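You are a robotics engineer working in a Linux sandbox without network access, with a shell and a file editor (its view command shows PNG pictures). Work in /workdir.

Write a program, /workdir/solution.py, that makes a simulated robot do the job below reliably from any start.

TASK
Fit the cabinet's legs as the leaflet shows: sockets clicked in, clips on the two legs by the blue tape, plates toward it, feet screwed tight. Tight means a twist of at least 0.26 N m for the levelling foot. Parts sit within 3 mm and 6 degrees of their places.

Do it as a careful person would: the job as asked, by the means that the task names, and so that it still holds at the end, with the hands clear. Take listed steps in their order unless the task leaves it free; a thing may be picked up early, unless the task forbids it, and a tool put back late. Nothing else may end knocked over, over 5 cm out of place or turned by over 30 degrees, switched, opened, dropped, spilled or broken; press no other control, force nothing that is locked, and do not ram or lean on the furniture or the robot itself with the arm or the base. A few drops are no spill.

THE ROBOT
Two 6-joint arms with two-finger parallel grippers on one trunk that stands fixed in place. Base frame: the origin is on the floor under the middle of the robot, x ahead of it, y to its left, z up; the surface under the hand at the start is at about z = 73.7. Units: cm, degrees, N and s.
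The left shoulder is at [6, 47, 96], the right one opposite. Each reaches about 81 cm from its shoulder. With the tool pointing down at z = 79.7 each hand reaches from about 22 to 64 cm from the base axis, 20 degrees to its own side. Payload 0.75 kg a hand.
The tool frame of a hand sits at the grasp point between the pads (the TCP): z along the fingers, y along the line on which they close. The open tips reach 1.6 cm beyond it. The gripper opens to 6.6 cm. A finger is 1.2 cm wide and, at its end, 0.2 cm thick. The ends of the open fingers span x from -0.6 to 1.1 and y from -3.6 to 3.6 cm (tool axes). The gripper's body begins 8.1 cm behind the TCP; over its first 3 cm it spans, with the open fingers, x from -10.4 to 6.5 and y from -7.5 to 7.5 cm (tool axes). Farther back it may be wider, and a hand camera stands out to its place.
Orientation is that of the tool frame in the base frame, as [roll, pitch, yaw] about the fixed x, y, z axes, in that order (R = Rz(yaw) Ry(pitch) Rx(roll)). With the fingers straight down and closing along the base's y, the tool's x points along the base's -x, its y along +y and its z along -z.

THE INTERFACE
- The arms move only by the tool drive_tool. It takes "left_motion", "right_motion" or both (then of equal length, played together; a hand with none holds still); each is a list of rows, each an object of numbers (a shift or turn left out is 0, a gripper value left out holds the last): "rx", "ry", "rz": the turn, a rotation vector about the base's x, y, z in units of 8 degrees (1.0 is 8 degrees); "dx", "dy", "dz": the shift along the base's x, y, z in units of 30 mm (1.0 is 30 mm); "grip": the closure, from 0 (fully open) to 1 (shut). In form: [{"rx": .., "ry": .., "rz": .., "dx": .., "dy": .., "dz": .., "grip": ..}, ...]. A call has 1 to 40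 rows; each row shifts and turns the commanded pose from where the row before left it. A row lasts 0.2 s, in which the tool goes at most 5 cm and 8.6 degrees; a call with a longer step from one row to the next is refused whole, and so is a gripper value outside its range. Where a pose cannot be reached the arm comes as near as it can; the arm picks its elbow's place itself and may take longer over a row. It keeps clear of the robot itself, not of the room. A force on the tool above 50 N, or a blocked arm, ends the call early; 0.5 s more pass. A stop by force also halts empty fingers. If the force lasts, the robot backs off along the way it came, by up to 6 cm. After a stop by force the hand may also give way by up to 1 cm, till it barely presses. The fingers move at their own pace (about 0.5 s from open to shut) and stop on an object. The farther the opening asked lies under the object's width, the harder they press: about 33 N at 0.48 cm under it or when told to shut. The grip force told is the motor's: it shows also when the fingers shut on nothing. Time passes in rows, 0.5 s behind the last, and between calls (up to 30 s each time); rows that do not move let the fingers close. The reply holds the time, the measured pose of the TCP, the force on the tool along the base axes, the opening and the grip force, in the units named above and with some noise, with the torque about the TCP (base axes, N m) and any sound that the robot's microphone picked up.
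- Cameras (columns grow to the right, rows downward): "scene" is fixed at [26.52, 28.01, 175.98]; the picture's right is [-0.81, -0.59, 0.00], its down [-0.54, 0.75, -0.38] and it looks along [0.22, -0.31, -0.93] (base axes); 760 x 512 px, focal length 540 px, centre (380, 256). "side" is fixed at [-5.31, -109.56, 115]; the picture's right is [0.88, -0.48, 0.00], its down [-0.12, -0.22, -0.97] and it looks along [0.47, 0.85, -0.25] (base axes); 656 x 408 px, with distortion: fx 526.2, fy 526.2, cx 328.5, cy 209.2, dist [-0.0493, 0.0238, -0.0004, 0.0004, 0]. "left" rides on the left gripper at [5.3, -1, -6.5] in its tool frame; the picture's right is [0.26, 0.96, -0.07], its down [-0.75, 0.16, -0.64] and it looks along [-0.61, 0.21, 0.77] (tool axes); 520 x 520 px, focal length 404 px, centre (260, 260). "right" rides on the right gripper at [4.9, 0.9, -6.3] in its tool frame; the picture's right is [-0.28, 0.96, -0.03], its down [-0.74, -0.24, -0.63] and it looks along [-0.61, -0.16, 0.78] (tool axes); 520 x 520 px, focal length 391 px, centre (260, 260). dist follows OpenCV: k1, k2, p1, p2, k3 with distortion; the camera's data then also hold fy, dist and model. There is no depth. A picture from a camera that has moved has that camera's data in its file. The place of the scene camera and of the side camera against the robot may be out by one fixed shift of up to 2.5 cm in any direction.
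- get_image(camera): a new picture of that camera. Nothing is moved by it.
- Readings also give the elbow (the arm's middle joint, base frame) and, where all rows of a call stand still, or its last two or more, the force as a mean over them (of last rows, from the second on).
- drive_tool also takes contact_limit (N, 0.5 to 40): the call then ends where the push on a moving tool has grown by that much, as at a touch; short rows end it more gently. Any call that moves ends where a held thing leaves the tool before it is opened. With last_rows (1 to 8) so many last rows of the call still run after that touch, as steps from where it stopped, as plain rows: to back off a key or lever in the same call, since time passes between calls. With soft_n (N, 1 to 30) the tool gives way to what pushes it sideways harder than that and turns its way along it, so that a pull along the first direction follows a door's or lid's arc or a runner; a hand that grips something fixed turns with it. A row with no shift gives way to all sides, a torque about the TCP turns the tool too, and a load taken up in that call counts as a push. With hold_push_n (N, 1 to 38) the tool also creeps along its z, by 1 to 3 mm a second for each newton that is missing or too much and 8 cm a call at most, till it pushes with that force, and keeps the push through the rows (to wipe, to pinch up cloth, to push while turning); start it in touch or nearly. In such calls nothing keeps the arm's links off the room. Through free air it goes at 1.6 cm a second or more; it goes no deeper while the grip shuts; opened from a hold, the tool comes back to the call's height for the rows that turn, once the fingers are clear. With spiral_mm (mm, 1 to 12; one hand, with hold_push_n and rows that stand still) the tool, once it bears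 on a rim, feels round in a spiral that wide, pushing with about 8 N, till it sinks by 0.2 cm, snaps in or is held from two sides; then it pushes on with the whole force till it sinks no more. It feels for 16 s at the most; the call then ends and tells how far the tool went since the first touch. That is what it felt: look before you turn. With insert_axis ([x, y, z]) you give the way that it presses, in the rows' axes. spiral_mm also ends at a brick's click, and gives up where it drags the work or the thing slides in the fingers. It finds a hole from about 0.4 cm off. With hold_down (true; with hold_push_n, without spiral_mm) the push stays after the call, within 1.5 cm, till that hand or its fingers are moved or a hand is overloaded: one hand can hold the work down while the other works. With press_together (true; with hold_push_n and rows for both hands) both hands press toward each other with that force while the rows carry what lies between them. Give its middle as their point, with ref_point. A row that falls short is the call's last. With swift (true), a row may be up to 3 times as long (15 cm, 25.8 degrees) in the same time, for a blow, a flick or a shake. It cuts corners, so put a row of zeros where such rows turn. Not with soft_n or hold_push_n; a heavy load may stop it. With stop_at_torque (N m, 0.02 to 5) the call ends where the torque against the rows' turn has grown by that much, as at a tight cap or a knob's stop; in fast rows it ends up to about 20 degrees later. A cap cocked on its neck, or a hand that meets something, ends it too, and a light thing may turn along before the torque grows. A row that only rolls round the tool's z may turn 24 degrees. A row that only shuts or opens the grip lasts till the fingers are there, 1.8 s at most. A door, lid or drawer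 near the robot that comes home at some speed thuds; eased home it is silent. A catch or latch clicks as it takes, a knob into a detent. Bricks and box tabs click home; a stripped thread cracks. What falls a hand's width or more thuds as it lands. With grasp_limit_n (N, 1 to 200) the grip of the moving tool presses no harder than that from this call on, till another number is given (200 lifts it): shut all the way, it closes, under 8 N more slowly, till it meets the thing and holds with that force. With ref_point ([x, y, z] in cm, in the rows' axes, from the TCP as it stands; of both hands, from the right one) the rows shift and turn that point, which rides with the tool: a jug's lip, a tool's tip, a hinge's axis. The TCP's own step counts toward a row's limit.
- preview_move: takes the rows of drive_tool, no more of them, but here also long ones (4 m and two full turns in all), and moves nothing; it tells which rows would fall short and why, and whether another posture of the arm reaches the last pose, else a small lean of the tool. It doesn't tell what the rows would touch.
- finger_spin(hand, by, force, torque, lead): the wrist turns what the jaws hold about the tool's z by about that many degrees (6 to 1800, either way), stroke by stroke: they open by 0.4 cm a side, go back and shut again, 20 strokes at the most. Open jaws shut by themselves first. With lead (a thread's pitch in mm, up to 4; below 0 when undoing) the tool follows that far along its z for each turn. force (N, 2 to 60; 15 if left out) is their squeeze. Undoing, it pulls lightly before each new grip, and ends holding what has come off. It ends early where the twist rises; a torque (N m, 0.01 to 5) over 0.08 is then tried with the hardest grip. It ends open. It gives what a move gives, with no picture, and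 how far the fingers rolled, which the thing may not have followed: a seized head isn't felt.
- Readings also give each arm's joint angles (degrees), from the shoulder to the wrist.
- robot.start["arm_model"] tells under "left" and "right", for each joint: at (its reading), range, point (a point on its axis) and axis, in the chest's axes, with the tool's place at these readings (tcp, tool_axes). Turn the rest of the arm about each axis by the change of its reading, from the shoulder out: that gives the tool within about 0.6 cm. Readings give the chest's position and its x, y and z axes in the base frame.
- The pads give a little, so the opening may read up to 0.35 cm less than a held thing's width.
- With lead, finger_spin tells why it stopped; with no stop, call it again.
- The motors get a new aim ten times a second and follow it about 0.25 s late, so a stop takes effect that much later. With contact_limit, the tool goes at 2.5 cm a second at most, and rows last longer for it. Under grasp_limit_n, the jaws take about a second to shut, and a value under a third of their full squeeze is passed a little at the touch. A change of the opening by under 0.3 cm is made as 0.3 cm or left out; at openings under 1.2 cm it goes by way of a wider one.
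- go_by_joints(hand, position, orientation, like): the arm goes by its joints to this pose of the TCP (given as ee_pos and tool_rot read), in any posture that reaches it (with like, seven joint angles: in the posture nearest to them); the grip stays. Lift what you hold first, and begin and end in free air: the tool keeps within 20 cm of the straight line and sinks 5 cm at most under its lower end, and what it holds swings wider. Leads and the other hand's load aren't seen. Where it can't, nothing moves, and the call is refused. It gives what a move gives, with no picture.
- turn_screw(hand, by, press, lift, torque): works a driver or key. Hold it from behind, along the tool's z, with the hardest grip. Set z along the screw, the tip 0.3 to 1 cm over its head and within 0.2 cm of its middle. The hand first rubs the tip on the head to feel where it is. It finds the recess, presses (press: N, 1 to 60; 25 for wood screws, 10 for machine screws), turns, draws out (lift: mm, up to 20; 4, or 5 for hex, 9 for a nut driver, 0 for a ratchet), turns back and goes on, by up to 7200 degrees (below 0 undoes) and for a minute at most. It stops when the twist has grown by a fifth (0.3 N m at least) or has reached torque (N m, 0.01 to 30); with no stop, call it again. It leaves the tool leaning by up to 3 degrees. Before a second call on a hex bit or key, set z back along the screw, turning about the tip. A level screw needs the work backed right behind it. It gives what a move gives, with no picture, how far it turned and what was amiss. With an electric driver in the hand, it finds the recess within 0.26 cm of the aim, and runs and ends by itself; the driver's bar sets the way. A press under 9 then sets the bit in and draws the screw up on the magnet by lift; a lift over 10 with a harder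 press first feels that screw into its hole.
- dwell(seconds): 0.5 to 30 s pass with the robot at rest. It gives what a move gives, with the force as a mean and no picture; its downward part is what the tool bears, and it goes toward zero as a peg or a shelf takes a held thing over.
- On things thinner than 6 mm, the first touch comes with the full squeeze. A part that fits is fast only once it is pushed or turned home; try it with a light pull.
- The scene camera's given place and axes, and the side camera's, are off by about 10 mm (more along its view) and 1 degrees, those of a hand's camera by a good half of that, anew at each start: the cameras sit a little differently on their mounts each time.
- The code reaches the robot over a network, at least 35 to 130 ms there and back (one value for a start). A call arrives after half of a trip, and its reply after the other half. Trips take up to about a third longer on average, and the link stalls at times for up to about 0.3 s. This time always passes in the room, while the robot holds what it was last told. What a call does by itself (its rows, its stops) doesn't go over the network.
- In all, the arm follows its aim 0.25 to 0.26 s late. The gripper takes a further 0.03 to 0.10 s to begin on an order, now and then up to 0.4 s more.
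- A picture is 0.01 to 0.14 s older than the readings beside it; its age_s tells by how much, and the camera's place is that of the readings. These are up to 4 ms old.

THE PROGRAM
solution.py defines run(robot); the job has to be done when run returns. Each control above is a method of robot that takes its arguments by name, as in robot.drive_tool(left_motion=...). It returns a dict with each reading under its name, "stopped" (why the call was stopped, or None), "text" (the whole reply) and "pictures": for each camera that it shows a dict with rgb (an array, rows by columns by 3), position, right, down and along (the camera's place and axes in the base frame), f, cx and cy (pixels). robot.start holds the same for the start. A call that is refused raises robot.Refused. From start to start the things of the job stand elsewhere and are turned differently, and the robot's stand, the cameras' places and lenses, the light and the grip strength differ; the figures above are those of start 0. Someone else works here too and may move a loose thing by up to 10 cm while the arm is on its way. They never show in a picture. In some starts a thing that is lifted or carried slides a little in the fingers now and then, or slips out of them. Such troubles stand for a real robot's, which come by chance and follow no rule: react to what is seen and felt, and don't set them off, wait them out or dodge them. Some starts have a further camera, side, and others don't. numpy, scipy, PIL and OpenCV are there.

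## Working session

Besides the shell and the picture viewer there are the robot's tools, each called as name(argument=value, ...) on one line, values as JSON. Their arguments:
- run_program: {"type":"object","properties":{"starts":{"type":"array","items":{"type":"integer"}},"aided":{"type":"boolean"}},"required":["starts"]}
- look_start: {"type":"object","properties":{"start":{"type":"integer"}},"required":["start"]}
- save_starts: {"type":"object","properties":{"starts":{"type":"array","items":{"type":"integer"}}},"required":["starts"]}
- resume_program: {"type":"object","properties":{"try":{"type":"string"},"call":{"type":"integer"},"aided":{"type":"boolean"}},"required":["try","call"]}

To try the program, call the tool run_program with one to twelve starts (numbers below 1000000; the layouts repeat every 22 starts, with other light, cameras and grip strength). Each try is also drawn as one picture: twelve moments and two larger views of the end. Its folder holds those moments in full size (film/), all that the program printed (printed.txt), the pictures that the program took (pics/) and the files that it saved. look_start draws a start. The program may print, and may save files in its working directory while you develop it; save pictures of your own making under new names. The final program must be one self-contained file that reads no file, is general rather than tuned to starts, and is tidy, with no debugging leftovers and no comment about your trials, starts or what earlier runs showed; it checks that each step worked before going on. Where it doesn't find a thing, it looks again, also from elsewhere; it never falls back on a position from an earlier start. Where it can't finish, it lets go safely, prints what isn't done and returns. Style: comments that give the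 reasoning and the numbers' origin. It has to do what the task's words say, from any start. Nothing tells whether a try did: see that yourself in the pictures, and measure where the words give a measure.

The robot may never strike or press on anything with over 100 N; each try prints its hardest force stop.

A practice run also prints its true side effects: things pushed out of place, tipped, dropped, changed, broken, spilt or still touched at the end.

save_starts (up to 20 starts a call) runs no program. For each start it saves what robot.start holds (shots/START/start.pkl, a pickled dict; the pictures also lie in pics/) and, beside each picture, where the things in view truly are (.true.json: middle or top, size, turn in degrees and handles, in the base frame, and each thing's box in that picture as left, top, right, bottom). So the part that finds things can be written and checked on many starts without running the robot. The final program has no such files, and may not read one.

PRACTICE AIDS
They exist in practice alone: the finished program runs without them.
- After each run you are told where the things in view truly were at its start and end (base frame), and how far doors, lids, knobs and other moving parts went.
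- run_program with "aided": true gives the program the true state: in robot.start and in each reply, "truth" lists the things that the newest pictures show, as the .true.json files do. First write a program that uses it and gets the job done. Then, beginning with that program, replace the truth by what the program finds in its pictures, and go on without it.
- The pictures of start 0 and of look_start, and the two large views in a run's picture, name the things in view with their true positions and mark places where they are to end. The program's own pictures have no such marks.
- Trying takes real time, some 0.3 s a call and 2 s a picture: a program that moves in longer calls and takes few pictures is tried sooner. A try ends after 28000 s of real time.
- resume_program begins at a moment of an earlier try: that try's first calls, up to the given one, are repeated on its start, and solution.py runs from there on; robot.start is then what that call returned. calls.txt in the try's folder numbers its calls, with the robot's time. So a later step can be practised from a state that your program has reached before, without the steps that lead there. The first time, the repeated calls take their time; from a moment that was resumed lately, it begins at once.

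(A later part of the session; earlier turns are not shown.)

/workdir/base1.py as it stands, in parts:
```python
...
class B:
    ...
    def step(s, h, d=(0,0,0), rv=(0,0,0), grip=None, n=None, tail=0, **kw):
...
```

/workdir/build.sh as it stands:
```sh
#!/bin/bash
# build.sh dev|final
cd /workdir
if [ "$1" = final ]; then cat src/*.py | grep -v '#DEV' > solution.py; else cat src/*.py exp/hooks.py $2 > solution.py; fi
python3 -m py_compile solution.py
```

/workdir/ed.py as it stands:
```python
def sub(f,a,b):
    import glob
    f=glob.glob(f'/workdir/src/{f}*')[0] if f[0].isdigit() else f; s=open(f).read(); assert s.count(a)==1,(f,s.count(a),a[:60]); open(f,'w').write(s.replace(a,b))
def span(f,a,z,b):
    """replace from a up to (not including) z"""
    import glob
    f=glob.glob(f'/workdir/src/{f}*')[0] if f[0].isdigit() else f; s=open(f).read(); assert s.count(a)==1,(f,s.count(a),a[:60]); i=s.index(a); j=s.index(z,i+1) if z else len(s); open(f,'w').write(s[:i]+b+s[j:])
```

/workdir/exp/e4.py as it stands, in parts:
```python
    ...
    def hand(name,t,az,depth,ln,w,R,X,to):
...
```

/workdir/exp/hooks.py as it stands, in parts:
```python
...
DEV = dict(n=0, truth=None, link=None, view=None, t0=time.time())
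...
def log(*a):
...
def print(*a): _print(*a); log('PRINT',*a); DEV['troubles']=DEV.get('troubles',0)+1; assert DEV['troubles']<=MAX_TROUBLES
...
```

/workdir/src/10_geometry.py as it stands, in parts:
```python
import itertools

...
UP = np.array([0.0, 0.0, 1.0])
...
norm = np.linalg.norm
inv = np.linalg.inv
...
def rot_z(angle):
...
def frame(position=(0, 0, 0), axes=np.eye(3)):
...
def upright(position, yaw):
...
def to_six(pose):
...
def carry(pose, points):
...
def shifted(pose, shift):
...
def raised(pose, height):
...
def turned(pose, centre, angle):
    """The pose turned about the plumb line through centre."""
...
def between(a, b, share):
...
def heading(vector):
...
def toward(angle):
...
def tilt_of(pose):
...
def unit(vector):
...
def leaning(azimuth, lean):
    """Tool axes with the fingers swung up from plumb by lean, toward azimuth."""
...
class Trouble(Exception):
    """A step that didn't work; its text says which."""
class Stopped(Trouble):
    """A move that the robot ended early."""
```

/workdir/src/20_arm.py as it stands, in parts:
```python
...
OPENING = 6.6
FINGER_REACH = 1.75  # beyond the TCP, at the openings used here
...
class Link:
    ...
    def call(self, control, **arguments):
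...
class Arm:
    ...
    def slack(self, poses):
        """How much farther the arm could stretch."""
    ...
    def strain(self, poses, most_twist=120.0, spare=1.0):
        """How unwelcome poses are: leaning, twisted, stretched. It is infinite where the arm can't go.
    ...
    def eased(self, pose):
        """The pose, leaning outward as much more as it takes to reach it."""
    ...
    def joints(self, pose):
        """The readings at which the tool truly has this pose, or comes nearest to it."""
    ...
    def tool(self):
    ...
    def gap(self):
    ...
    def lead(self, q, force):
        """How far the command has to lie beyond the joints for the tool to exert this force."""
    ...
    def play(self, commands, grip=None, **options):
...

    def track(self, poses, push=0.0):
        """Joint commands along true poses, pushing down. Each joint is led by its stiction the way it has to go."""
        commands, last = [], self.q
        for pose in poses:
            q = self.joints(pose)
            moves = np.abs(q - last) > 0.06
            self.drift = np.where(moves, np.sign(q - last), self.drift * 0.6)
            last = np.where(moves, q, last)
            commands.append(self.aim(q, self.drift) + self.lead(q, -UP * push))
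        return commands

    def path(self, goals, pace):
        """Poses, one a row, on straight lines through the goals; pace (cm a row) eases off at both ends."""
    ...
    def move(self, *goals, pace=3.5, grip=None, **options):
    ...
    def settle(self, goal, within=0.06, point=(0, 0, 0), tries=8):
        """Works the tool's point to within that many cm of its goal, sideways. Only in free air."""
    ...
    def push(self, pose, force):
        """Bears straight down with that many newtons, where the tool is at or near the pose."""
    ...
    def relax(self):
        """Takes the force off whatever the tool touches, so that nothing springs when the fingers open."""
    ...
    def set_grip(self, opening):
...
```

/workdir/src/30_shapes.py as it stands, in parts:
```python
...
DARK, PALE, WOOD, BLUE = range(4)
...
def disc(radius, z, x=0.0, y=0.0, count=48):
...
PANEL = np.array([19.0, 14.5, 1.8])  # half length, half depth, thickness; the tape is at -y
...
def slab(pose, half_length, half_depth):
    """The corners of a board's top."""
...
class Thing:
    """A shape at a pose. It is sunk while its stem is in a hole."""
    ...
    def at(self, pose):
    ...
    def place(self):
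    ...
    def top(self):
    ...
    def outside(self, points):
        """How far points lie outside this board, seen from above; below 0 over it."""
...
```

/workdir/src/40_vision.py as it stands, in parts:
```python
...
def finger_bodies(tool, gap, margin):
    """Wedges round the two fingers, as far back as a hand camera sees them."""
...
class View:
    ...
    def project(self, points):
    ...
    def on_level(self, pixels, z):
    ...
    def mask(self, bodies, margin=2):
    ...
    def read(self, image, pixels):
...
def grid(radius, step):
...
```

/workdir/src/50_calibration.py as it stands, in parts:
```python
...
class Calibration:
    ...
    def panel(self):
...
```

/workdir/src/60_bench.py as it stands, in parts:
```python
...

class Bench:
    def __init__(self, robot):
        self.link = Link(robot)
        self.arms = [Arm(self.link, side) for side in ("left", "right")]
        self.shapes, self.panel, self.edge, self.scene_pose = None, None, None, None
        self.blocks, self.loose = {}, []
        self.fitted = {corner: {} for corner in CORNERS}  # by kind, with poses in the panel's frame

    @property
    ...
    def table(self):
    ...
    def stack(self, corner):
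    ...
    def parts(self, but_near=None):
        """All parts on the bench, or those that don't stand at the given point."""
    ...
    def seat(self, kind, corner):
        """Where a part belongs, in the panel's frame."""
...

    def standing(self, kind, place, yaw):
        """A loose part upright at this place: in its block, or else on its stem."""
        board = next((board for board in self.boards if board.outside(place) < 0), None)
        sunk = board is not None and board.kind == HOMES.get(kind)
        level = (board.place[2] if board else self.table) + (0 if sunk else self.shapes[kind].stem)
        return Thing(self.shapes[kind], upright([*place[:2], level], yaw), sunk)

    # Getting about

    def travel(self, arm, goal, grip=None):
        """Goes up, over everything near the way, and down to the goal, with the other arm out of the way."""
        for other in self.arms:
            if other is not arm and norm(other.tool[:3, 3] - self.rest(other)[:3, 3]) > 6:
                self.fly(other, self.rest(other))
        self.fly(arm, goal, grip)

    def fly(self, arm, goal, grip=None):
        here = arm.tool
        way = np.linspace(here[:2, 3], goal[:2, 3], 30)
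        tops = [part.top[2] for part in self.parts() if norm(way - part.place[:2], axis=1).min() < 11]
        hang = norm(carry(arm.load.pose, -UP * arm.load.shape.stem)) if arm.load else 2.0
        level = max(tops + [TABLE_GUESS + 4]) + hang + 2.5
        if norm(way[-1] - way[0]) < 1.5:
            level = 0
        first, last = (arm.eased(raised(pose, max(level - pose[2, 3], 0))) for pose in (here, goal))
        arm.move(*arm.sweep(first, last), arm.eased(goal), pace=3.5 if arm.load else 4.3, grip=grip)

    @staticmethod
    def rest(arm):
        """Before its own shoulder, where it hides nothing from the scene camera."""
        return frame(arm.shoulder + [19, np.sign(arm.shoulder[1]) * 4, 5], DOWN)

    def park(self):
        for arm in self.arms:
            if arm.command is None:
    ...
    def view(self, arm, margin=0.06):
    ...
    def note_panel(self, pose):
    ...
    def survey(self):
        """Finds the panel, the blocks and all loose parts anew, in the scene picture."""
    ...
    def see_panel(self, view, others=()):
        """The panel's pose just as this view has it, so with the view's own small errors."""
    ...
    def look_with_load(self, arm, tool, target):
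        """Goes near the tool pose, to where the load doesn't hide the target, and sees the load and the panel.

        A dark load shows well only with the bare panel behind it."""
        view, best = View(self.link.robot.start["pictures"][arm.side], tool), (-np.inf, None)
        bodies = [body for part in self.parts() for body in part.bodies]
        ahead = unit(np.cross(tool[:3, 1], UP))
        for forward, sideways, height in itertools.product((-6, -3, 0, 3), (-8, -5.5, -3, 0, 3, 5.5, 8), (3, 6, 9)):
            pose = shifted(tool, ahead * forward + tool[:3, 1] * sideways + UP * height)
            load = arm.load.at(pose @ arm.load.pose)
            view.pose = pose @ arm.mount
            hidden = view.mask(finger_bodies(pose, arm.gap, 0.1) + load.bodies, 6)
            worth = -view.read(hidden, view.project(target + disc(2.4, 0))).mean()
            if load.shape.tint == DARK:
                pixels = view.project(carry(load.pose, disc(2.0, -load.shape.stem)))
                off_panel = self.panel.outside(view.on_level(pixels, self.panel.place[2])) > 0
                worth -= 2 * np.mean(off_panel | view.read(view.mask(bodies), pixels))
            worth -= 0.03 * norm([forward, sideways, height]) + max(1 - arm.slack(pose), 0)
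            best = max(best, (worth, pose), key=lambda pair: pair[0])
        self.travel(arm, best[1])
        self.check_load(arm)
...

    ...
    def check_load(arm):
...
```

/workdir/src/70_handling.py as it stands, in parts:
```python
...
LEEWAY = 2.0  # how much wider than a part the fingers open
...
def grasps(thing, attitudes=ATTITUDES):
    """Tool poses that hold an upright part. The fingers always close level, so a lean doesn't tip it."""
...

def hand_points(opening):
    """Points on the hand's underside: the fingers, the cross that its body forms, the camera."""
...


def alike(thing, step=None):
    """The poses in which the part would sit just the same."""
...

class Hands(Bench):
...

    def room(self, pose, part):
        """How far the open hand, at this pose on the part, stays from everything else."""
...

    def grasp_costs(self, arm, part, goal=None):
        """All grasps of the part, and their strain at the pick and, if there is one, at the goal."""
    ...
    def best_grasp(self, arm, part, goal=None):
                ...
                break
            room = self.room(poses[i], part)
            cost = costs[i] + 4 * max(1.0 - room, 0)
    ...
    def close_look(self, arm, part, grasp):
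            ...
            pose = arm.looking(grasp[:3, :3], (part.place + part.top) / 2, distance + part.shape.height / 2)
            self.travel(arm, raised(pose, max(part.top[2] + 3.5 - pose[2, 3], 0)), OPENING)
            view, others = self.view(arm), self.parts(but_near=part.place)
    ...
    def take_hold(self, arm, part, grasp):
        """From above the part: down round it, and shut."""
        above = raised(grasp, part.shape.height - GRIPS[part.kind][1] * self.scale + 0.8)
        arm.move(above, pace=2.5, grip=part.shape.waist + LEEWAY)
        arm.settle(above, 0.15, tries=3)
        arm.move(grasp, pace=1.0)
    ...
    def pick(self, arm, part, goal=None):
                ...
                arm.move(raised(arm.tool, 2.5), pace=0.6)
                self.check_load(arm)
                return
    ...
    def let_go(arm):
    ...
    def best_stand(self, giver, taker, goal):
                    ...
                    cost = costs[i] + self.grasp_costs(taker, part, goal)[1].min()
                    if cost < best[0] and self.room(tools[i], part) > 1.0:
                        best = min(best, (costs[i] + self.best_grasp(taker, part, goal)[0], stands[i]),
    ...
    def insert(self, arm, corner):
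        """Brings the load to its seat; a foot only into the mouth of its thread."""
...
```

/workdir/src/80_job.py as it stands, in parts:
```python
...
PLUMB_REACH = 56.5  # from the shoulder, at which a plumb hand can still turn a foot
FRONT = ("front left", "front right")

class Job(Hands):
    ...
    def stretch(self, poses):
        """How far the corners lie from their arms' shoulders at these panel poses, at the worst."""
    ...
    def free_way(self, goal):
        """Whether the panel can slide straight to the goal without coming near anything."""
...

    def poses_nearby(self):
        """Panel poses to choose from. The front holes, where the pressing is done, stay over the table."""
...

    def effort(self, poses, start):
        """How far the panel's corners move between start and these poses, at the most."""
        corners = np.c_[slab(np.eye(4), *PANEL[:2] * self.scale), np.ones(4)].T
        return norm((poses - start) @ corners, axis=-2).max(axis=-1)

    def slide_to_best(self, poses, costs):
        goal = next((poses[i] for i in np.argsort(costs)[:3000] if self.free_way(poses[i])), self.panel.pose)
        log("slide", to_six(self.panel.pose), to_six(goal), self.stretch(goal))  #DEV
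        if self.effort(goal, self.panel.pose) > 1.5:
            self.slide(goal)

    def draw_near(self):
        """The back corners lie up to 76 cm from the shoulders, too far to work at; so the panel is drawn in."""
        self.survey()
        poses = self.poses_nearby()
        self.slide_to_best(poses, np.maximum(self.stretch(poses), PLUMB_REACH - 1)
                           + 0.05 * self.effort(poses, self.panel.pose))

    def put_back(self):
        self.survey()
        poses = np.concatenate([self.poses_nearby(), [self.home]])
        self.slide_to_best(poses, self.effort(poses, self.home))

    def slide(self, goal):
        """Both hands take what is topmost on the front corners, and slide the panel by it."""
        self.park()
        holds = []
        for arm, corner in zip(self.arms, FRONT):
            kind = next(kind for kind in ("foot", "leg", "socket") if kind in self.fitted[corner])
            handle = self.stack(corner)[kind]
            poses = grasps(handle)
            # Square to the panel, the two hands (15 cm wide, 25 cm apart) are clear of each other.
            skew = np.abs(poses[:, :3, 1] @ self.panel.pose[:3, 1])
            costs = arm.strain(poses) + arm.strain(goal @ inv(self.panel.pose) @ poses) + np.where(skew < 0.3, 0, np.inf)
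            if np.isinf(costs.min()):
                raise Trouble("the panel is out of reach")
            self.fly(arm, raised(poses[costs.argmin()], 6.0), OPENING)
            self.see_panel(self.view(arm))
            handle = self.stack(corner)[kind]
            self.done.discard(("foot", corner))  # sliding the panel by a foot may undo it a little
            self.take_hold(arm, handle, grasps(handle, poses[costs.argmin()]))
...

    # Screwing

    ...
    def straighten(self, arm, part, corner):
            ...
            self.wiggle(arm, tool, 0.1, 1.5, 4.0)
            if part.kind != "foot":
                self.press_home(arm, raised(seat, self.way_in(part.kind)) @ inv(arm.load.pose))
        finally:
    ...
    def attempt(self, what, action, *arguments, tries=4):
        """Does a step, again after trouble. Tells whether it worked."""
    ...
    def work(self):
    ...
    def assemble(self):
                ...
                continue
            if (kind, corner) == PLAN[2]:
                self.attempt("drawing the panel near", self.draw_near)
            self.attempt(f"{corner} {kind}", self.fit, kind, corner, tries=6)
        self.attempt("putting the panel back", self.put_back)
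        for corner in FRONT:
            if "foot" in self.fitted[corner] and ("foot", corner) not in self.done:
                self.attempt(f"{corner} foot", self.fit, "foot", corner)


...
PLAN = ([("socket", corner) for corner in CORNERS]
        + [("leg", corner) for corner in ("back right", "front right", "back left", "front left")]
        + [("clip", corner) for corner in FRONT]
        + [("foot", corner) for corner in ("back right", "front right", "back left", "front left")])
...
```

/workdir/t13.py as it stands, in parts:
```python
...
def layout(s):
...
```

```bash
cd /workdir && python3 - <<'E'
from ed import *
# hand_points and room move to the bench
s=open('src/70_handling.py').read(); i=s.index('def hand_points'); j=s.index('def alike'); hp=s[i:j]; open('src/70_handling.py','w').write(s[:i]+s[j:])
sub('60','class Bench:',hp+'class Bench:')
span('70','    def room(','    def grasp_costs','')
sub('70','room = self.room(poses[i], part)','room = self.room(poses[i], part.shape.waist + LEEWAY, part.place)')
sub('70','self.room(tools[i], part) > 1.0','self.room(tools[i], OPENING, place) > 1.0')
sub('60','''    # Getting about

''','''    # Getting about

    def room(self, pose, opening, at=None, load=None):
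        """How far the hand and its load stay from everything, apart from what is at the point where they work."""
        points = hand_points(min(opening, OPENING))
        points = carry(pose, np.vstack([points] + ([body[::4] for body in load.bodies] if load else [])))
        gaps = [np.maximum(norm((points - other.place)[:, :2], axis=1) - other.shape.radius, points[:, 2] - other.top[2])
                for other in self.parts(but_near=at)]
        gaps += [np.maximum(board.outside(points), points[:, 2] - board.place[2])
                 for board in self.boards if at is None or board.outside(at) > 0]
        return min([gap.min() for gap in gaps] + [9.0])

    def cleared(self, arm, pose):
        """The pose, raised until the open hand has room."""
        for _ in range(15):
            if self.room(arm.eased(pose), OPENING) < 1.2:
                pose = raised(pose, 1.0)
        return pose

''')
sub('60','def hand_points(opening):','@functools.lru_cache\ndef hand_points(opening):')
sub('10','import itertools','import functools\nimport itertools')
span('60','        for forward, sideways, height in','        self.check_load(arm)','''        least = min(self.room(raised(tool, 2.0), arm.gap, target, arm.load) - 0.2, 1.5)
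        for forward, sideways, height in itertools.product((-6, -3, 0, 3), (-8, -5.5, -3, 0, 3, 5.5, 8), (3, 6, 9)):
            pose = shifted(tool, ahead * forward + tool[:3, 1] * sideways + UP * height)
            load = arm.load.at(pose @ arm.load.pose)
            view.pose = pose @ arm.mount
            hidden = view.mask(finger_bodies(pose, arm.gap, 0.1) + load.bodies, 6)
            worth = -view.read(hidden, view.project(target + disc(2.4, 0))).mean()
            if load.shape.tint == DARK:
                pixels = view.project(carry(load.pose, disc(2.0, -load.shape.stem)))
                off_panel = self.panel.outside(view.on_level(pixels, self.panel.place[2])) > 0
                worth -= 2 * np.mean(off_panel | view.read(view.mask(bodies), pixels))
            worth -= 0.03 * norm([forward, sideways, height]) + max(1 - arm.slack(pose), 0)
            if worth > best[0]:  # the way on from there is straight
                room = min(self.room(between(pose, raised(tool, 2.0), share), arm.gap, target, arm.load)
                           for share in (0, 0.3, 0.6))
                best = max(best, (worth - 3 * max(least - room, 0), pose), key=lambda pair: pair[0])
        self.travel(arm, best[1])
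''')
sub('70',"self.travel(arm, raised(pose, max(part.top[2] + 3.5 - pose[2, 3], 0)), OPENING)","self.travel(arm, self.cleared(arm, raised(pose, max(part.top[2] + 3.5 - pose[2, 3], 0))), OPENING)")
sub('70',"""        arm.move(above, pace=2.5, grip=part.shape.waist + LEEWAY)
""","""        arm.move(raised(above, max(arm.tool[2, 3] - above[2, 3], 0)), above, pace=2.5, grip=part.shape.waist + LEEWAY)
""")
span('80','    def slide_to_best(','    # Screwing','''    def best_slide(self, poses, costs):
        goal = next((poses[i] for i in np.argsort(costs)[:3000] if self.free_way(poses[i])), self.panel.pose)
        log("slide", to_six(self.panel.pose), to_six(goal), self.stretch(goal))  #DEV
        return goal

    def draw_near(self):
        """The back corners lie up to 76 cm from the shoulders, too far to work at; so both hands
        draw the panel in by its front sockets."""
        self.survey()
        poses = self.poses_nearby()
        goal = self.best_slide(poses, np.maximum(self.stretch(poses), PLUMB_REACH - 1)
                               + 0.05 * self.effort(poses, self.panel.pose))
        if self.stretch(self.panel.pose) < max(self.stretch(goal) + 1, PLUMB_REACH):
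            return
        for arm, corner in zip(self.arms, FRONT):
            poses = grasps(self.stack(corner)["socket"])
            # Square to the panel, the two hands (15 cm wide, 25 cm apart) are clear of each other.
            skew = np.abs(poses[:, :3, 1] @ self.panel.pose[:3, 1])
            costs = arm.strain(poses) + arm.strain(goal @ inv(self.panel.pose) @ poses) + np.where(skew < 0.3, 0, np.inf)
            if np.isinf(costs.min()):
                raise Trouble("the panel is out of reach")
            self.fly(arm, raised(poses[costs.argmin()], 6.0), OPENING)
            self.see_panel(self.view(arm))
            socket = self.stack(corner)["socket"]
            self.take_hold(arm, socket, grasps(socket, poses[costs.argmin()]))
            arm.relax()
        self.slide(goal, 1.5)

    def astray(self, poses):
        """How far panel poses are from where it lay at first, as a share of the 5 cm and 30 degrees allowed."""
        moves = inv(self.home) @ poses
        return np.hypot(norm(moves[..., :2, 3], axis=-1) / 5, np.arccos(np.minimum(moves[..., 0, 0], 1)) / np.radians(30))

    def put_back(self):
        """Pushes the panel back, each front corner between the fingers of one hand. A pull on the legs
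        would lever their sockets out."""
        self.survey()
        corners = slab(np.eye(4), *PANEL[:2] * self.scale)[:2]
        poses = self.poses_nearby()
        moves = [inv(self.panel.pose) @ poses @ frame(corner) for corner in corners]
        # Fingers can only push: seen from either end of the way, both corners have to go forward.
        steps = [move[:, :3, 3] - corner for move, corner in zip(moves, corners)]
        forward = np.min([np.minimum(step[:, 1], (step * moves[0][:, :3, 1]).sum(axis=1)) for step in steps], axis=0)
        inside = np.min([(inv(self.edge) @ poses @ frame(corner))[:, 0, 3] for corner in corners], axis=0)
        goal = self.best_slide(poses, self.astray(poses) + np.maximum(2.5 - inside, 0) + 99 * (forward < -0.1))
        if self.effort(goal, self.panel.pose) < 3:
            return
        for arm, corner, side in zip(self.arms, corners, (-1, 1)):
            # Leaning 36 degrees, the hand is clear of the foot. Its tips are half way up the panel's edge.
            axes = leaning(90 + 45 * side, 36)
            tips = corner + toward(90 + 45 * side) * 1.5 - UP * PANEL[2] * self.scale / 2
            hold = frame(tips - axes[:, 2] * FINGER_REACH, axes)
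            self.fly(arm, raised(self.panel.pose @ hold, 8.0), OPENING)
            hold = self.see_panel(self.view(arm)) @ hold
            for height in (2.0, 0.0):
                arm.move(raised(hold, height), pace=1.5)
                arm.settle(raised(hold, height), 0.1, tries=3)
            arm.set_grip(4.6)
        self.slide(goal, 0.0)
        self.survey()
        if self.effort(goal, self.panel.pose) > 4:
            raise Trouble("the panel didn't go along")

    def slide(self, goal, push):
        """Moves both hands as one, so that the panel between them comes to the goal, and lets go."""
        holds = [inv(self.panel.pose) @ arm.tool for arm in self.arms]
        start, aim = self.panel.pose, goal
        for _ in range(3):  # the soft arms trail by a centimetre or two, so what is left is added on
            count = int(min(self.effort(aim, start) / 0.8 + 3, 40))
            way = [between(start, aim, share) for share in np.linspace(0, 1, count)]
            rows = [arm.rows(arm.track([pose @ hold for pose in way], push)) for arm, hold in zip(self.arms, holds)]
            if self.link.call("drive_tool", left_motion=rows[0], right_motion=rows[1])["stopped"]:
                self.arms[0].command = self.arms[1].command = None
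                raise Stopped("the panel doesn't slide")
            left, right = (arm.tool[:3, 3] for arm in self.arms)
            yaw = heading(right - left) - heading((holds[1] - holds[0])[:3, 3])
            self.note_panel(upright((left + right - rot_z(yaw) @ (holds[0] + holds[1])[:3, 3]) / 2, yaw))
            log("  slid", to_six(inv(goal) @ self.panel.pose), *self.arms)  #DEV
            left_over = self.effort(self.panel.pose, goal)
            if left_over < 0.6:
                break
            start, aim = aim, between(aim, goal @ inv(self.panel.pose) @ aim, min(1, 2 / left_over))
        for arm in self.arms:
            arm.relax()
        for arm in self.arms:
            self.let_go(arm)

''')
sub('80',"""        for corner in FRONT:
            if "foot" in self.fitted[corner] and ("foot", corner) not in self.done:
                self.attempt(f"{corner} foot", self.fit, "foot", corner)
""","")
sub('80',"""            if (kind, corner) == PLAN[2]:
""","""            if (kind, corner) == PLAN[2] and self.done >= set(PLAN[:2]):
""")
sub('80',"""            if part.kind != "foot":
                self.press_home""","""            if part.kind == "foot":  # if its socket has come up, this clicks it in again
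                for force in (12, 22, 32):
                    arm.push(arm.tool, force)
                arm.relax()
            else:
                self.press_home""")
E
./build.sh dev; cat > /tmp/m.py <<'E'
import sys; sys.path.insert(0,'/workdir')
from t13 import *
for s in (0,2,3,8,14,19,20):
    j=layout(s); H=j.home; poses=j.poses_nearby(); g=j.best_slide(poses,np.maximum(j.stretch(poses),PLUMB_REACH-1)+.05*j.effort(poses,H)); j.loose=[]; j.note_panel(g)
    for k,c in PLAN: j.fitted[c][k]=Thing(j.shapes[k],j.seat(k,c))
    j.survey=lambda:0; G=[]; bs=j.best_slide; j.best_slide=lambda *a:(G.append(bs(*a)),G[0])[1]
    def fly(*a): raise Trouble()
    j.fly=fly
    try: j.put_back()
    except Trouble: pass
    o=[]
    for arm,corner,side in zip(j.arms,slab(np.eye(4),*PANEL[:2]*j.scale),(-1,1)):
        axes=leaning(90+45*side,36); hold=frame(corner+toward(90+45*side)*1.5-UP*.9*j.scale-axes[:,2]*1.75,axes)
        o+=['room %.1f strain %.1f %.1f'%(j.room(g@hold,6.6,g[:3,3]),arm.strain(g@hold),arm.strain(G[0]@hold)),arm.joints(g@hold).round()]
    print(s,to_six(inv(H)@G[0])[[0,1,5]].round(1),*o)
print(arm.limits.tolist())
E
python3 /tmp/m.py
```

```text
0 [-0.  0.  0.] room 2.1 strain inf inf [  50.   23.  144. -179.   23.  179.] room 2.1 strain inf 3.3 [  64.   25.  137. -139.   21.  160.]
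2 [0. 0. 6.] room 1.4 strain inf inf [  70.   26.  133. -118.   21.  147.] room 0.2 strain 3.1 inf [  36.   21.  148.  157.   26. -173.]
3 [ 0.  0. -0.] room 2.1 strain 3.3 inf [  23.   21.  142.  122.   24. -155.] room 2.1 strain 3.4 inf [ 73.  31. 117. -82.  23. 117.]
8 [-0. -0. -0.] room 1.7 strain inf inf [  49.   24.  135. -169.   15.  174.] room 1.7 strain inf inf [  45.   24.  136.  178.   16. -179.]
14 [-0.1  1.   3. ] room 1.8 strain 3.4 3.2 [  16.   23.  142.  116.   27. -157.] room 1.8 strain 3.4 inf [ 74.  34. 114. -80.  24. 117.]
19 [ 0.  0. -0.] room 1.4 strain 3.0 3.4 [  54.   20.  154. -171.   30.  178.] room 1.4 strain inf inf [  67.   24.  139. -139.   21.  160.]
20 [ 0.  0. 18.] room 2.0 strain inf 3.5 [  71.   28.  128. -109.   21.  140.] room 2.0 strain 3.1 inf [  35.   22.  147.  154.   26. -172.]
[[-175.0, 175.0], [-104.0, 70.0], [2.0, 178.0], [-175.0, 175.0], [-105.0, 126.0], [-175.0, 175.0]]
```

```bash
cd /workdir && cat > /tmp/m.py <<'E'
import sys; sys.path.insert(0,'/workdir')
from t13 import *
for s in range(22):
    j=layout(s); H=j.home; poses=j.poses_nearby(); g=j.best_slide(poses,np.maximum(j.stretch(poses),PLUMB_REACH-1)+.05*j.effort(poses,H)); j.loose=[]; j.note_panel(g)
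    for k,c in PLAN: j.fitted[c][k]=Thing(j.shapes[k],j.seat(k,c))
    j.survey=lambda:0; G=[]; bs=j.best_slide; j.best_slide=lambda *a:(G.append(bs(*a)),G[0])[1]
    def fly(*a): raise Trouble()
    j.fly=fly
    try: j.put_back()
    except Trouble: pass
    o=[]
    for az in (25,0):
     for arm,corner,side in zip(j.arms,slab(np.eye(4),*PANEL[:2]*j.scale),(-1,1)):
        axes=leaning(90+az*side,36); mid=corner+2.3*np.array([-side*np.cos(np.radians(az)),np.sin(np.radians(az)),0])-toward(90+az*side)*.8-[side*4*(az==0),0,0]
        hold=frame(mid-UP*.9*j.scale-axes[:,2]*1.75,axes); R=[];Q=[]
        for sh in np.linspace(0,1,6):
            j.note_panel(between(g,G[0],sh)); p=j.panel.pose; R.append(j.room(p@hold,4.6,p[:3,3])); Q.append(arm.joints(p@hold))
        Q=np.array(Q); o+=['r%4.1f p%3.0f roll%4.0f |'%(min(R),Q[:,4].min(),abs(Q[:,3]).max())]
    print('%2d'%s,to_six(inv(H)@G[0])[[0,1,5]].round(),*o)
E
python3 /tmp/m.py
```

```text
 0 [-0.  0.  0.] r 1.9 p 24 roll 129 | r 2.0 p  6 roll 177 | r 2.0 p 36 roll  72 | r 1.9 p 17 roll  77 |
 1 [0. 0. 3.] r 2.0 p 10 roll 171 | r 2.1 p 28 roll  92 | r 2.1 p  9 roll  97 | r 2.0 p 46 roll  54 |
 2 [0. 0. 6.] r 1.5 p 10 roll 168 | r 0.4 p 24 roll 157 | r 1.4 p 19 roll  94 | r 1.4 p 31 roll  90 |
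 3 [ 0.  0. -0.] r 2.0 p 19 roll 178 | r 1.4 p 14 roll  70 | r 2.1 p 25 roll 109 | r 2.0 p 40 roll  49 |
 4 [ 0. -0.  0.] r 1.6 p 13 roll 148 | r 1.6 p 18 roll 113 | r 1.4 p 28 roll  76 | r 1.4 p 38 roll  64 |
 5 [ 0. -0. -0.] r 0.6 p 21 roll 174 | r 1.7 p 38 roll  63 | r 1.7 p 17 roll 159 | r 1.7 p 61 roll  42 |
 6 [ 0.  0. -0.] r 1.8 p 20 roll 143 | r 1.8 p 18 roll 104 | r 1.8 p 32 roll  79 | r 1.8 p 41 roll  59 |
 7 [ 0.  0. -0.] r 1.7 p  5 roll 164 | r 0.6 p 19 roll 104 | r 1.5 p 24 roll  85 | r 1.5 p 39 roll  60 |
 8 [-0. -0. -0.] r 1.7 p 11 roll 121 | r 1.7 p  9 roll 122 | r 1.7 p 32 roll  66 | r 1.7 p 34 roll  67 |
 9 [-0.  0. -6.] r 1.7 p 23 roll 151 | r 1.7 p 23 roll 117 | r 1.5 p 31 roll  84 | r 1.5 p 40 roll  65 |
10 [0. 0. 3.] r 1.7 p 14 roll 179 | r 1.7 p 27 roll  91 | r 1.5 p 23 roll  94 | r 1.5 p 47 roll  53 |
11 [0. 0. 3.] r 1.8 p 21 roll 177 | r 1.7 p 28 roll  97 | r 1.6 p 24 roll 115 | r 1.6 p 45 roll  56 |
12 [0. 0. 0.] r 1.9 p 20 roll 152 | r 1.8 p 19 roll 108 | r 1.9 p 29 roll  84 | r 2.0 p 41 roll  61 |
13 [ 0. -0.  3.] r 1.8 p 27 roll 151 | r 1.8 p 22 roll  99 | r 1.6 p 32 roll  87 | r 1.6 p 42 roll  57 |
14 [-0.  1.  3.] r 1.8 p 23 roll 179 | r 1.8 p 25 roll  70 | r 1.8 p 26 roll 126 | r 1.8 p 51 roll  47 |
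15 [ 0. -0.  3.] r 1.9 p 17 roll 174 | r 1.8 p 28 roll  97 | r 1.8 p 19 roll 121 | r 1.9 p 45 roll  56 |
16 [-0.  0. -6.] r 1.7 p 27 roll 114 | r 0.4 p  7 roll 177 | r 1.5 p 40 roll  64 | r 1.5 p 22 roll  81 |
17 [0. 0. 0.] r 1.9 p 22 roll  95 | r 1.8 p 15 roll 145 | r 1.9 p 42 roll  56 | r 2.0 p 29 roll  77 |
18 [0. 0. 0.] r 1.5 p 12 roll 163 | r 1.5 p 20 roll 102 | r 1.4 p 25 roll  82 | r 1.4 p 41 roll  59 |
19 [ 0.  0. -0.] r 1.5 p 20 roll 176 | r 1.5 p 27 roll  94 | r 1.4 p 22 roll 119 | r 1.4 p 45 roll  55 |
20 [ 0.  0. 18.] r 1.9 p 12 roll 163 | r 1.8 p 22 roll 160 | r 1.8 p 13 roll 117 | r 1.9 p 30 roll  93 |
21 [ 0.  0. -3.] r 1.8 p 19 roll 107 | r-0.1 p 23 roll 133 | r 1.8 p 39 roll  61 | r 1.8 p 34 roll  73 |
```

```bash
cd /workdir && python3 - <<'E'
from ed import *
span('80','    def poses_nearby(','    # Screwing','''    def effort(self, poses, start):
        """How far the panel's corners move between start and these poses, at the most."""
        corners = np.c_[slab(np.eye(4), *PANEL[:2] * self.scale), np.ones(4)].T
        return norm((poses - start) @ corners, axis=-2).max(axis=-1)

    def inside_edge(self, poses, points):
        """How far these points of the panel are on the table's side of its edge, at the least."""
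        return np.min([(inv(self.edge) @ poses @ frame(point))[:, 0, 3] for point in points], axis=0)

    def best_slide(self, poses, costs):
        goal = next((poses[i] for i in np.argsort(costs)[:3000] if self.free_way(poses[i])), self.panel.pose)
        log("slide", to_six(self.panel.pose), to_six(goal), self.stretch(goal))  #DEV
        return goal

    def near_pose(self):
        """Where the corners are best in reach, among the poses from which one push brings the panel back."""
        poses = np.array([shifted(turned(self.home, self.home[:3, 3], turn), shift)
                          for turn in range(-MOST_TURN, MOST_TURN + 1, 3) for shift in grid(24, 1.0)])
        back = (inv(poses) @ self.home)[:, :2, 3]
        # The front holes, where the pressing is done, stay over the table.
        holes = [self.seat("socket", corner)[:3, 3] for corner in FRONT]
        poses = poses[(self.inside_edge(poses, holes) > 0.5) & (np.abs(back[:, 0]) < SLANT * back[:, 1] + 3)]
        return self.best_slide(poses, np.maximum(self.stretch(poses), PLUMB_REACH - 1)
                               + 0.05 * self.effort(poses, self.panel.pose))

    def draw_near(self):
        """The back corners lie up to 76 cm from the shoulders, too far to work at; so both hands
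        draw the panel in by its front sockets."""
        self.survey()
        goal, holds = self.near_pose(), []
        if self.stretch(self.panel.pose) < max(self.stretch(goal) + 1, PLUMB_REACH):
            return
        for arm, corner in zip(self.arms, FRONT):
            poses = grasps(self.stack(corner)["socket"])
            # Square to the panel, the two hands (15 cm wide, 25 cm apart) are clear of each other.
            skew = np.abs(poses[:, :3, 1] @ self.panel.pose[:3, 1])
            costs = arm.strain(poses) + arm.strain(goal @ inv(self.panel.pose) @ poses) + np.where(skew < 0.3, 0, np.inf)
            if np.isinf(costs.min()):
                raise Trouble("the panel is out of reach")
            self.fly(arm, raised(poses[costs.argmin()], 6.0), OPENING)
            self.see_panel(self.view(arm))
            socket = self.stack(corner)["socket"]
            self.take_hold(arm, socket, grasps(socket, poses[costs.argmin()]))
            arm.relax()
            holds.append(inv(self.panel.pose) @ arm.tool)
        start, aim = self.panel.pose, goal
        for _ in range(3):  # the soft arms trail by a centimetre or two, so what is left is added on
            count = int(min(self.effort(aim, start) / 0.8 + 3, 40))
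            way = [between(start, aim, share) for share in np.linspace(0, 1, count)]
            rows = [arm.rows(arm.track([pose @ hold for pose in way], 1.5)) for arm, hold in zip(self.arms, holds)]
            if self.link.call("drive_tool", left_motion=rows[0], right_motion=rows[1])["stopped"]:
                self.arms[0].command = self.arms[1].command = None
                raise Stopped("the panel doesn't slide")
            left, right = (arm.tool[:3, 3] for arm in self.arms)
            yaw = heading(right - left) - heading((holds[1] - holds[0])[:3, 3])
            self.note_panel(upright((left + right - rot_z(yaw) @ (holds[0] + holds[1])[:3, 3]) / 2, yaw))
            log("  slid", to_six(inv(goal) @ self.panel.pose), *self.arms)  #DEV
            left_over = self.effort(self.panel.pose, goal)
            if left_over < 0.6:
                break
            start, aim = aim, between(aim, goal @ inv(self.panel.pose) @ aim, min(1, 2 / left_over))
        for arm in self.arms:
            arm.relax()
        for arm in self.arms:
            self.let_go(arm)

    def put_back(self):
        """Pushes the panel back by its front edge. A pull on the legs would lever their sockets out."""
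        for _ in range(4):
            self.survey()
            poses = np.array([self.panel.pose @ frame(shift) for shift in grid(24, 1.0) if abs(shift[0]) <= SLANT * shift[1]])
            inside = self.inside_edge(poses, slab(np.eye(4), *PANEL[:2] * self.scale))
            goal = self.best_slide(poses, norm((poses - self.home)[:, :3, 3], axis=1) + 3 * np.maximum(2.5 - inside, 0))
            if self.effort(goal, self.panel.pose) < 1.9:
                return
            self.shove(goal)
        raise Trouble("the panel doesn't go back")

    def shove(self, goal):
        """Both open fingers of one hand bear on the edge, in line with the panel's middle, so it doesn't turn."""
        shift = (inv(self.panel.pose) @ goal)[:3, 3]
        ahead, run_up = shift / shift[1], 1.2
        tips = -ahead * (PANEL[1] * self.scale + 0.6 + run_up) - UP * PANEL[2] * self.scale / 2
        way = np.array([between(self.panel.pose, goal, share) for share in np.linspace(0, 1.1, 8)])
        holds = [frame(tips, leaning(90, lean)) @ frame(-UP * FINGER_REACH) for lean in range(0, 45, 6)]
        cost, arm, hold = min(((arm.strain(way @ hold).max(), arm, hold) for arm in self.arms for hold in holds
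                               if self.room(self.panel.pose @ hold, OPENING, self.panel.place) > run_up + 1),
                              key=lambda offer: offer[0], default=(np.inf, None, None))
        if np.isinf(cost):
            raise Trouble("the panel's edge is out of reach")
        self.travel(arm, raised(self.panel.pose @ hold, 8.0), OPENING)
        panel = self.see_panel(self.view(arm))
        hold, end = panel @ hold, panel @ frame(shift + ahead * run_up) @ hold
        arm.move(hold, pace=1.5)
        arm.settle(hold, 0.1, tries=3)
        for force in (5.0, 8.0):  # it slides at about 5 N
            if (end - arm.tool)[:3, 3] @ unit((end - hold)[:3, 3]) > 1.0:
                arm.play(arm.track(arm.path([end], 0.6), force, unit((end - hold)[:3, 3])))
                log("  shoved", arm, end)  #DEV
        arm.relax()
        here = shifted(arm.tool, -panel[:3, 1])
        arm.move(here, raised(here, 6.0), pace=1.0)
        self.note_panel(goal)

''')
sub('80','''FRONT = (''','''MOST_TURN = 24  # of the panel, which keeps this turn; a thing may end turned by 30 degrees
SLANT = 0.58  # sideways over forward, up to which the fingertips push an edge without slipping
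FRONT = (''')
sub('20','''    def track(self, poses, push=0.0):
        """Joint commands along true poses, pushing down. Each''','''    def track(self, poses, push=0.0, way=-UP):
        """Joint commands along true poses, with a push. Each''')
sub('20',"commands.append(self.aim(q, self.drift) + self.lead(q, -UP * push))","commands.append(self.aim(q, self.drift) + self.lead(q, way * push))")
E
./build.sh dev; cat > /tmp/m.py <<'E'
import sys; sys.path.insert(0,'/workdir')
from t13 import *
for s in range(22):
    j=layout(s); H=j.home; g=j.near_pose(); j.loose=[]; j.note_panel(g)
    for k,c in PLAN: j.fitted[c][k]=Thing(j.shapes[k],j.seat(k,c))
    j.survey=lambda:0; G=[]; bs=j.best_slide; j.best_slide=lambda *a:(G.append(bs(*a)),G[0])[1]
    def fly(a,p,*_): raise Trouble('%s lean %.0f'%(a.side,180-tilt_of(p)))
    j.travel=fly
    try: j.put_back()
    except Trouble as e: print('%2d'%s,'%.1f'%j.stretch(g),to_six(inv(H)@G[0])[[0,1,5]].round(),e,end=' | ' if s%2==0 else '\n')
E
python3 /tmp/m.py
```

```text
 0 55.5 [  0.   0. -24.] left lean 6 |  1 57.3 [-0.  0. 24.] left lean 12
 2 57.6 [-0. -0. 24.] right lean 6 |  3 58.6 [  1.  -0. -21.] left lean 36
 4 55.6 [0. 0. 3.] right lean 0 |  5 57.8 [1. 0. 6.] left lean 36
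 6 56.1 [ 1.  0. -3.] left lean 36 |  7 56.5 [-0. -0.  3.] left lean 0
 8 60.4 [-0. -0. -3.] right lean 30 |  9 55.4 [-0.  0. -3.] right lean 6
10 55.8 [ 0. -0.  9.] left lean 0 | 11 57.0 [0. 1. 9.] left lean 36
12 54.9 [0. 0. 0.] right lean 36 | 13 56.6 [ 0.  0. -0.] left lean 0
14 59.8 [-0.  4. -9.] left lean 36 | 15 55.0 [ 0.  0. 15.] left lean 36
16 57.9 [  0.  -0. -18.] right lean 6 | 17 55.4 [0. 0. 0.] right lean 0
18 56.8 [-0.  0.  3.] left lean 0 | 19 56.4 [0. 0. 6.] left lean 36
20 66.5 [ 2.  2. 24.] left lean 36 | 21 55.2 [-0.  1. -0.] left lean 30
```

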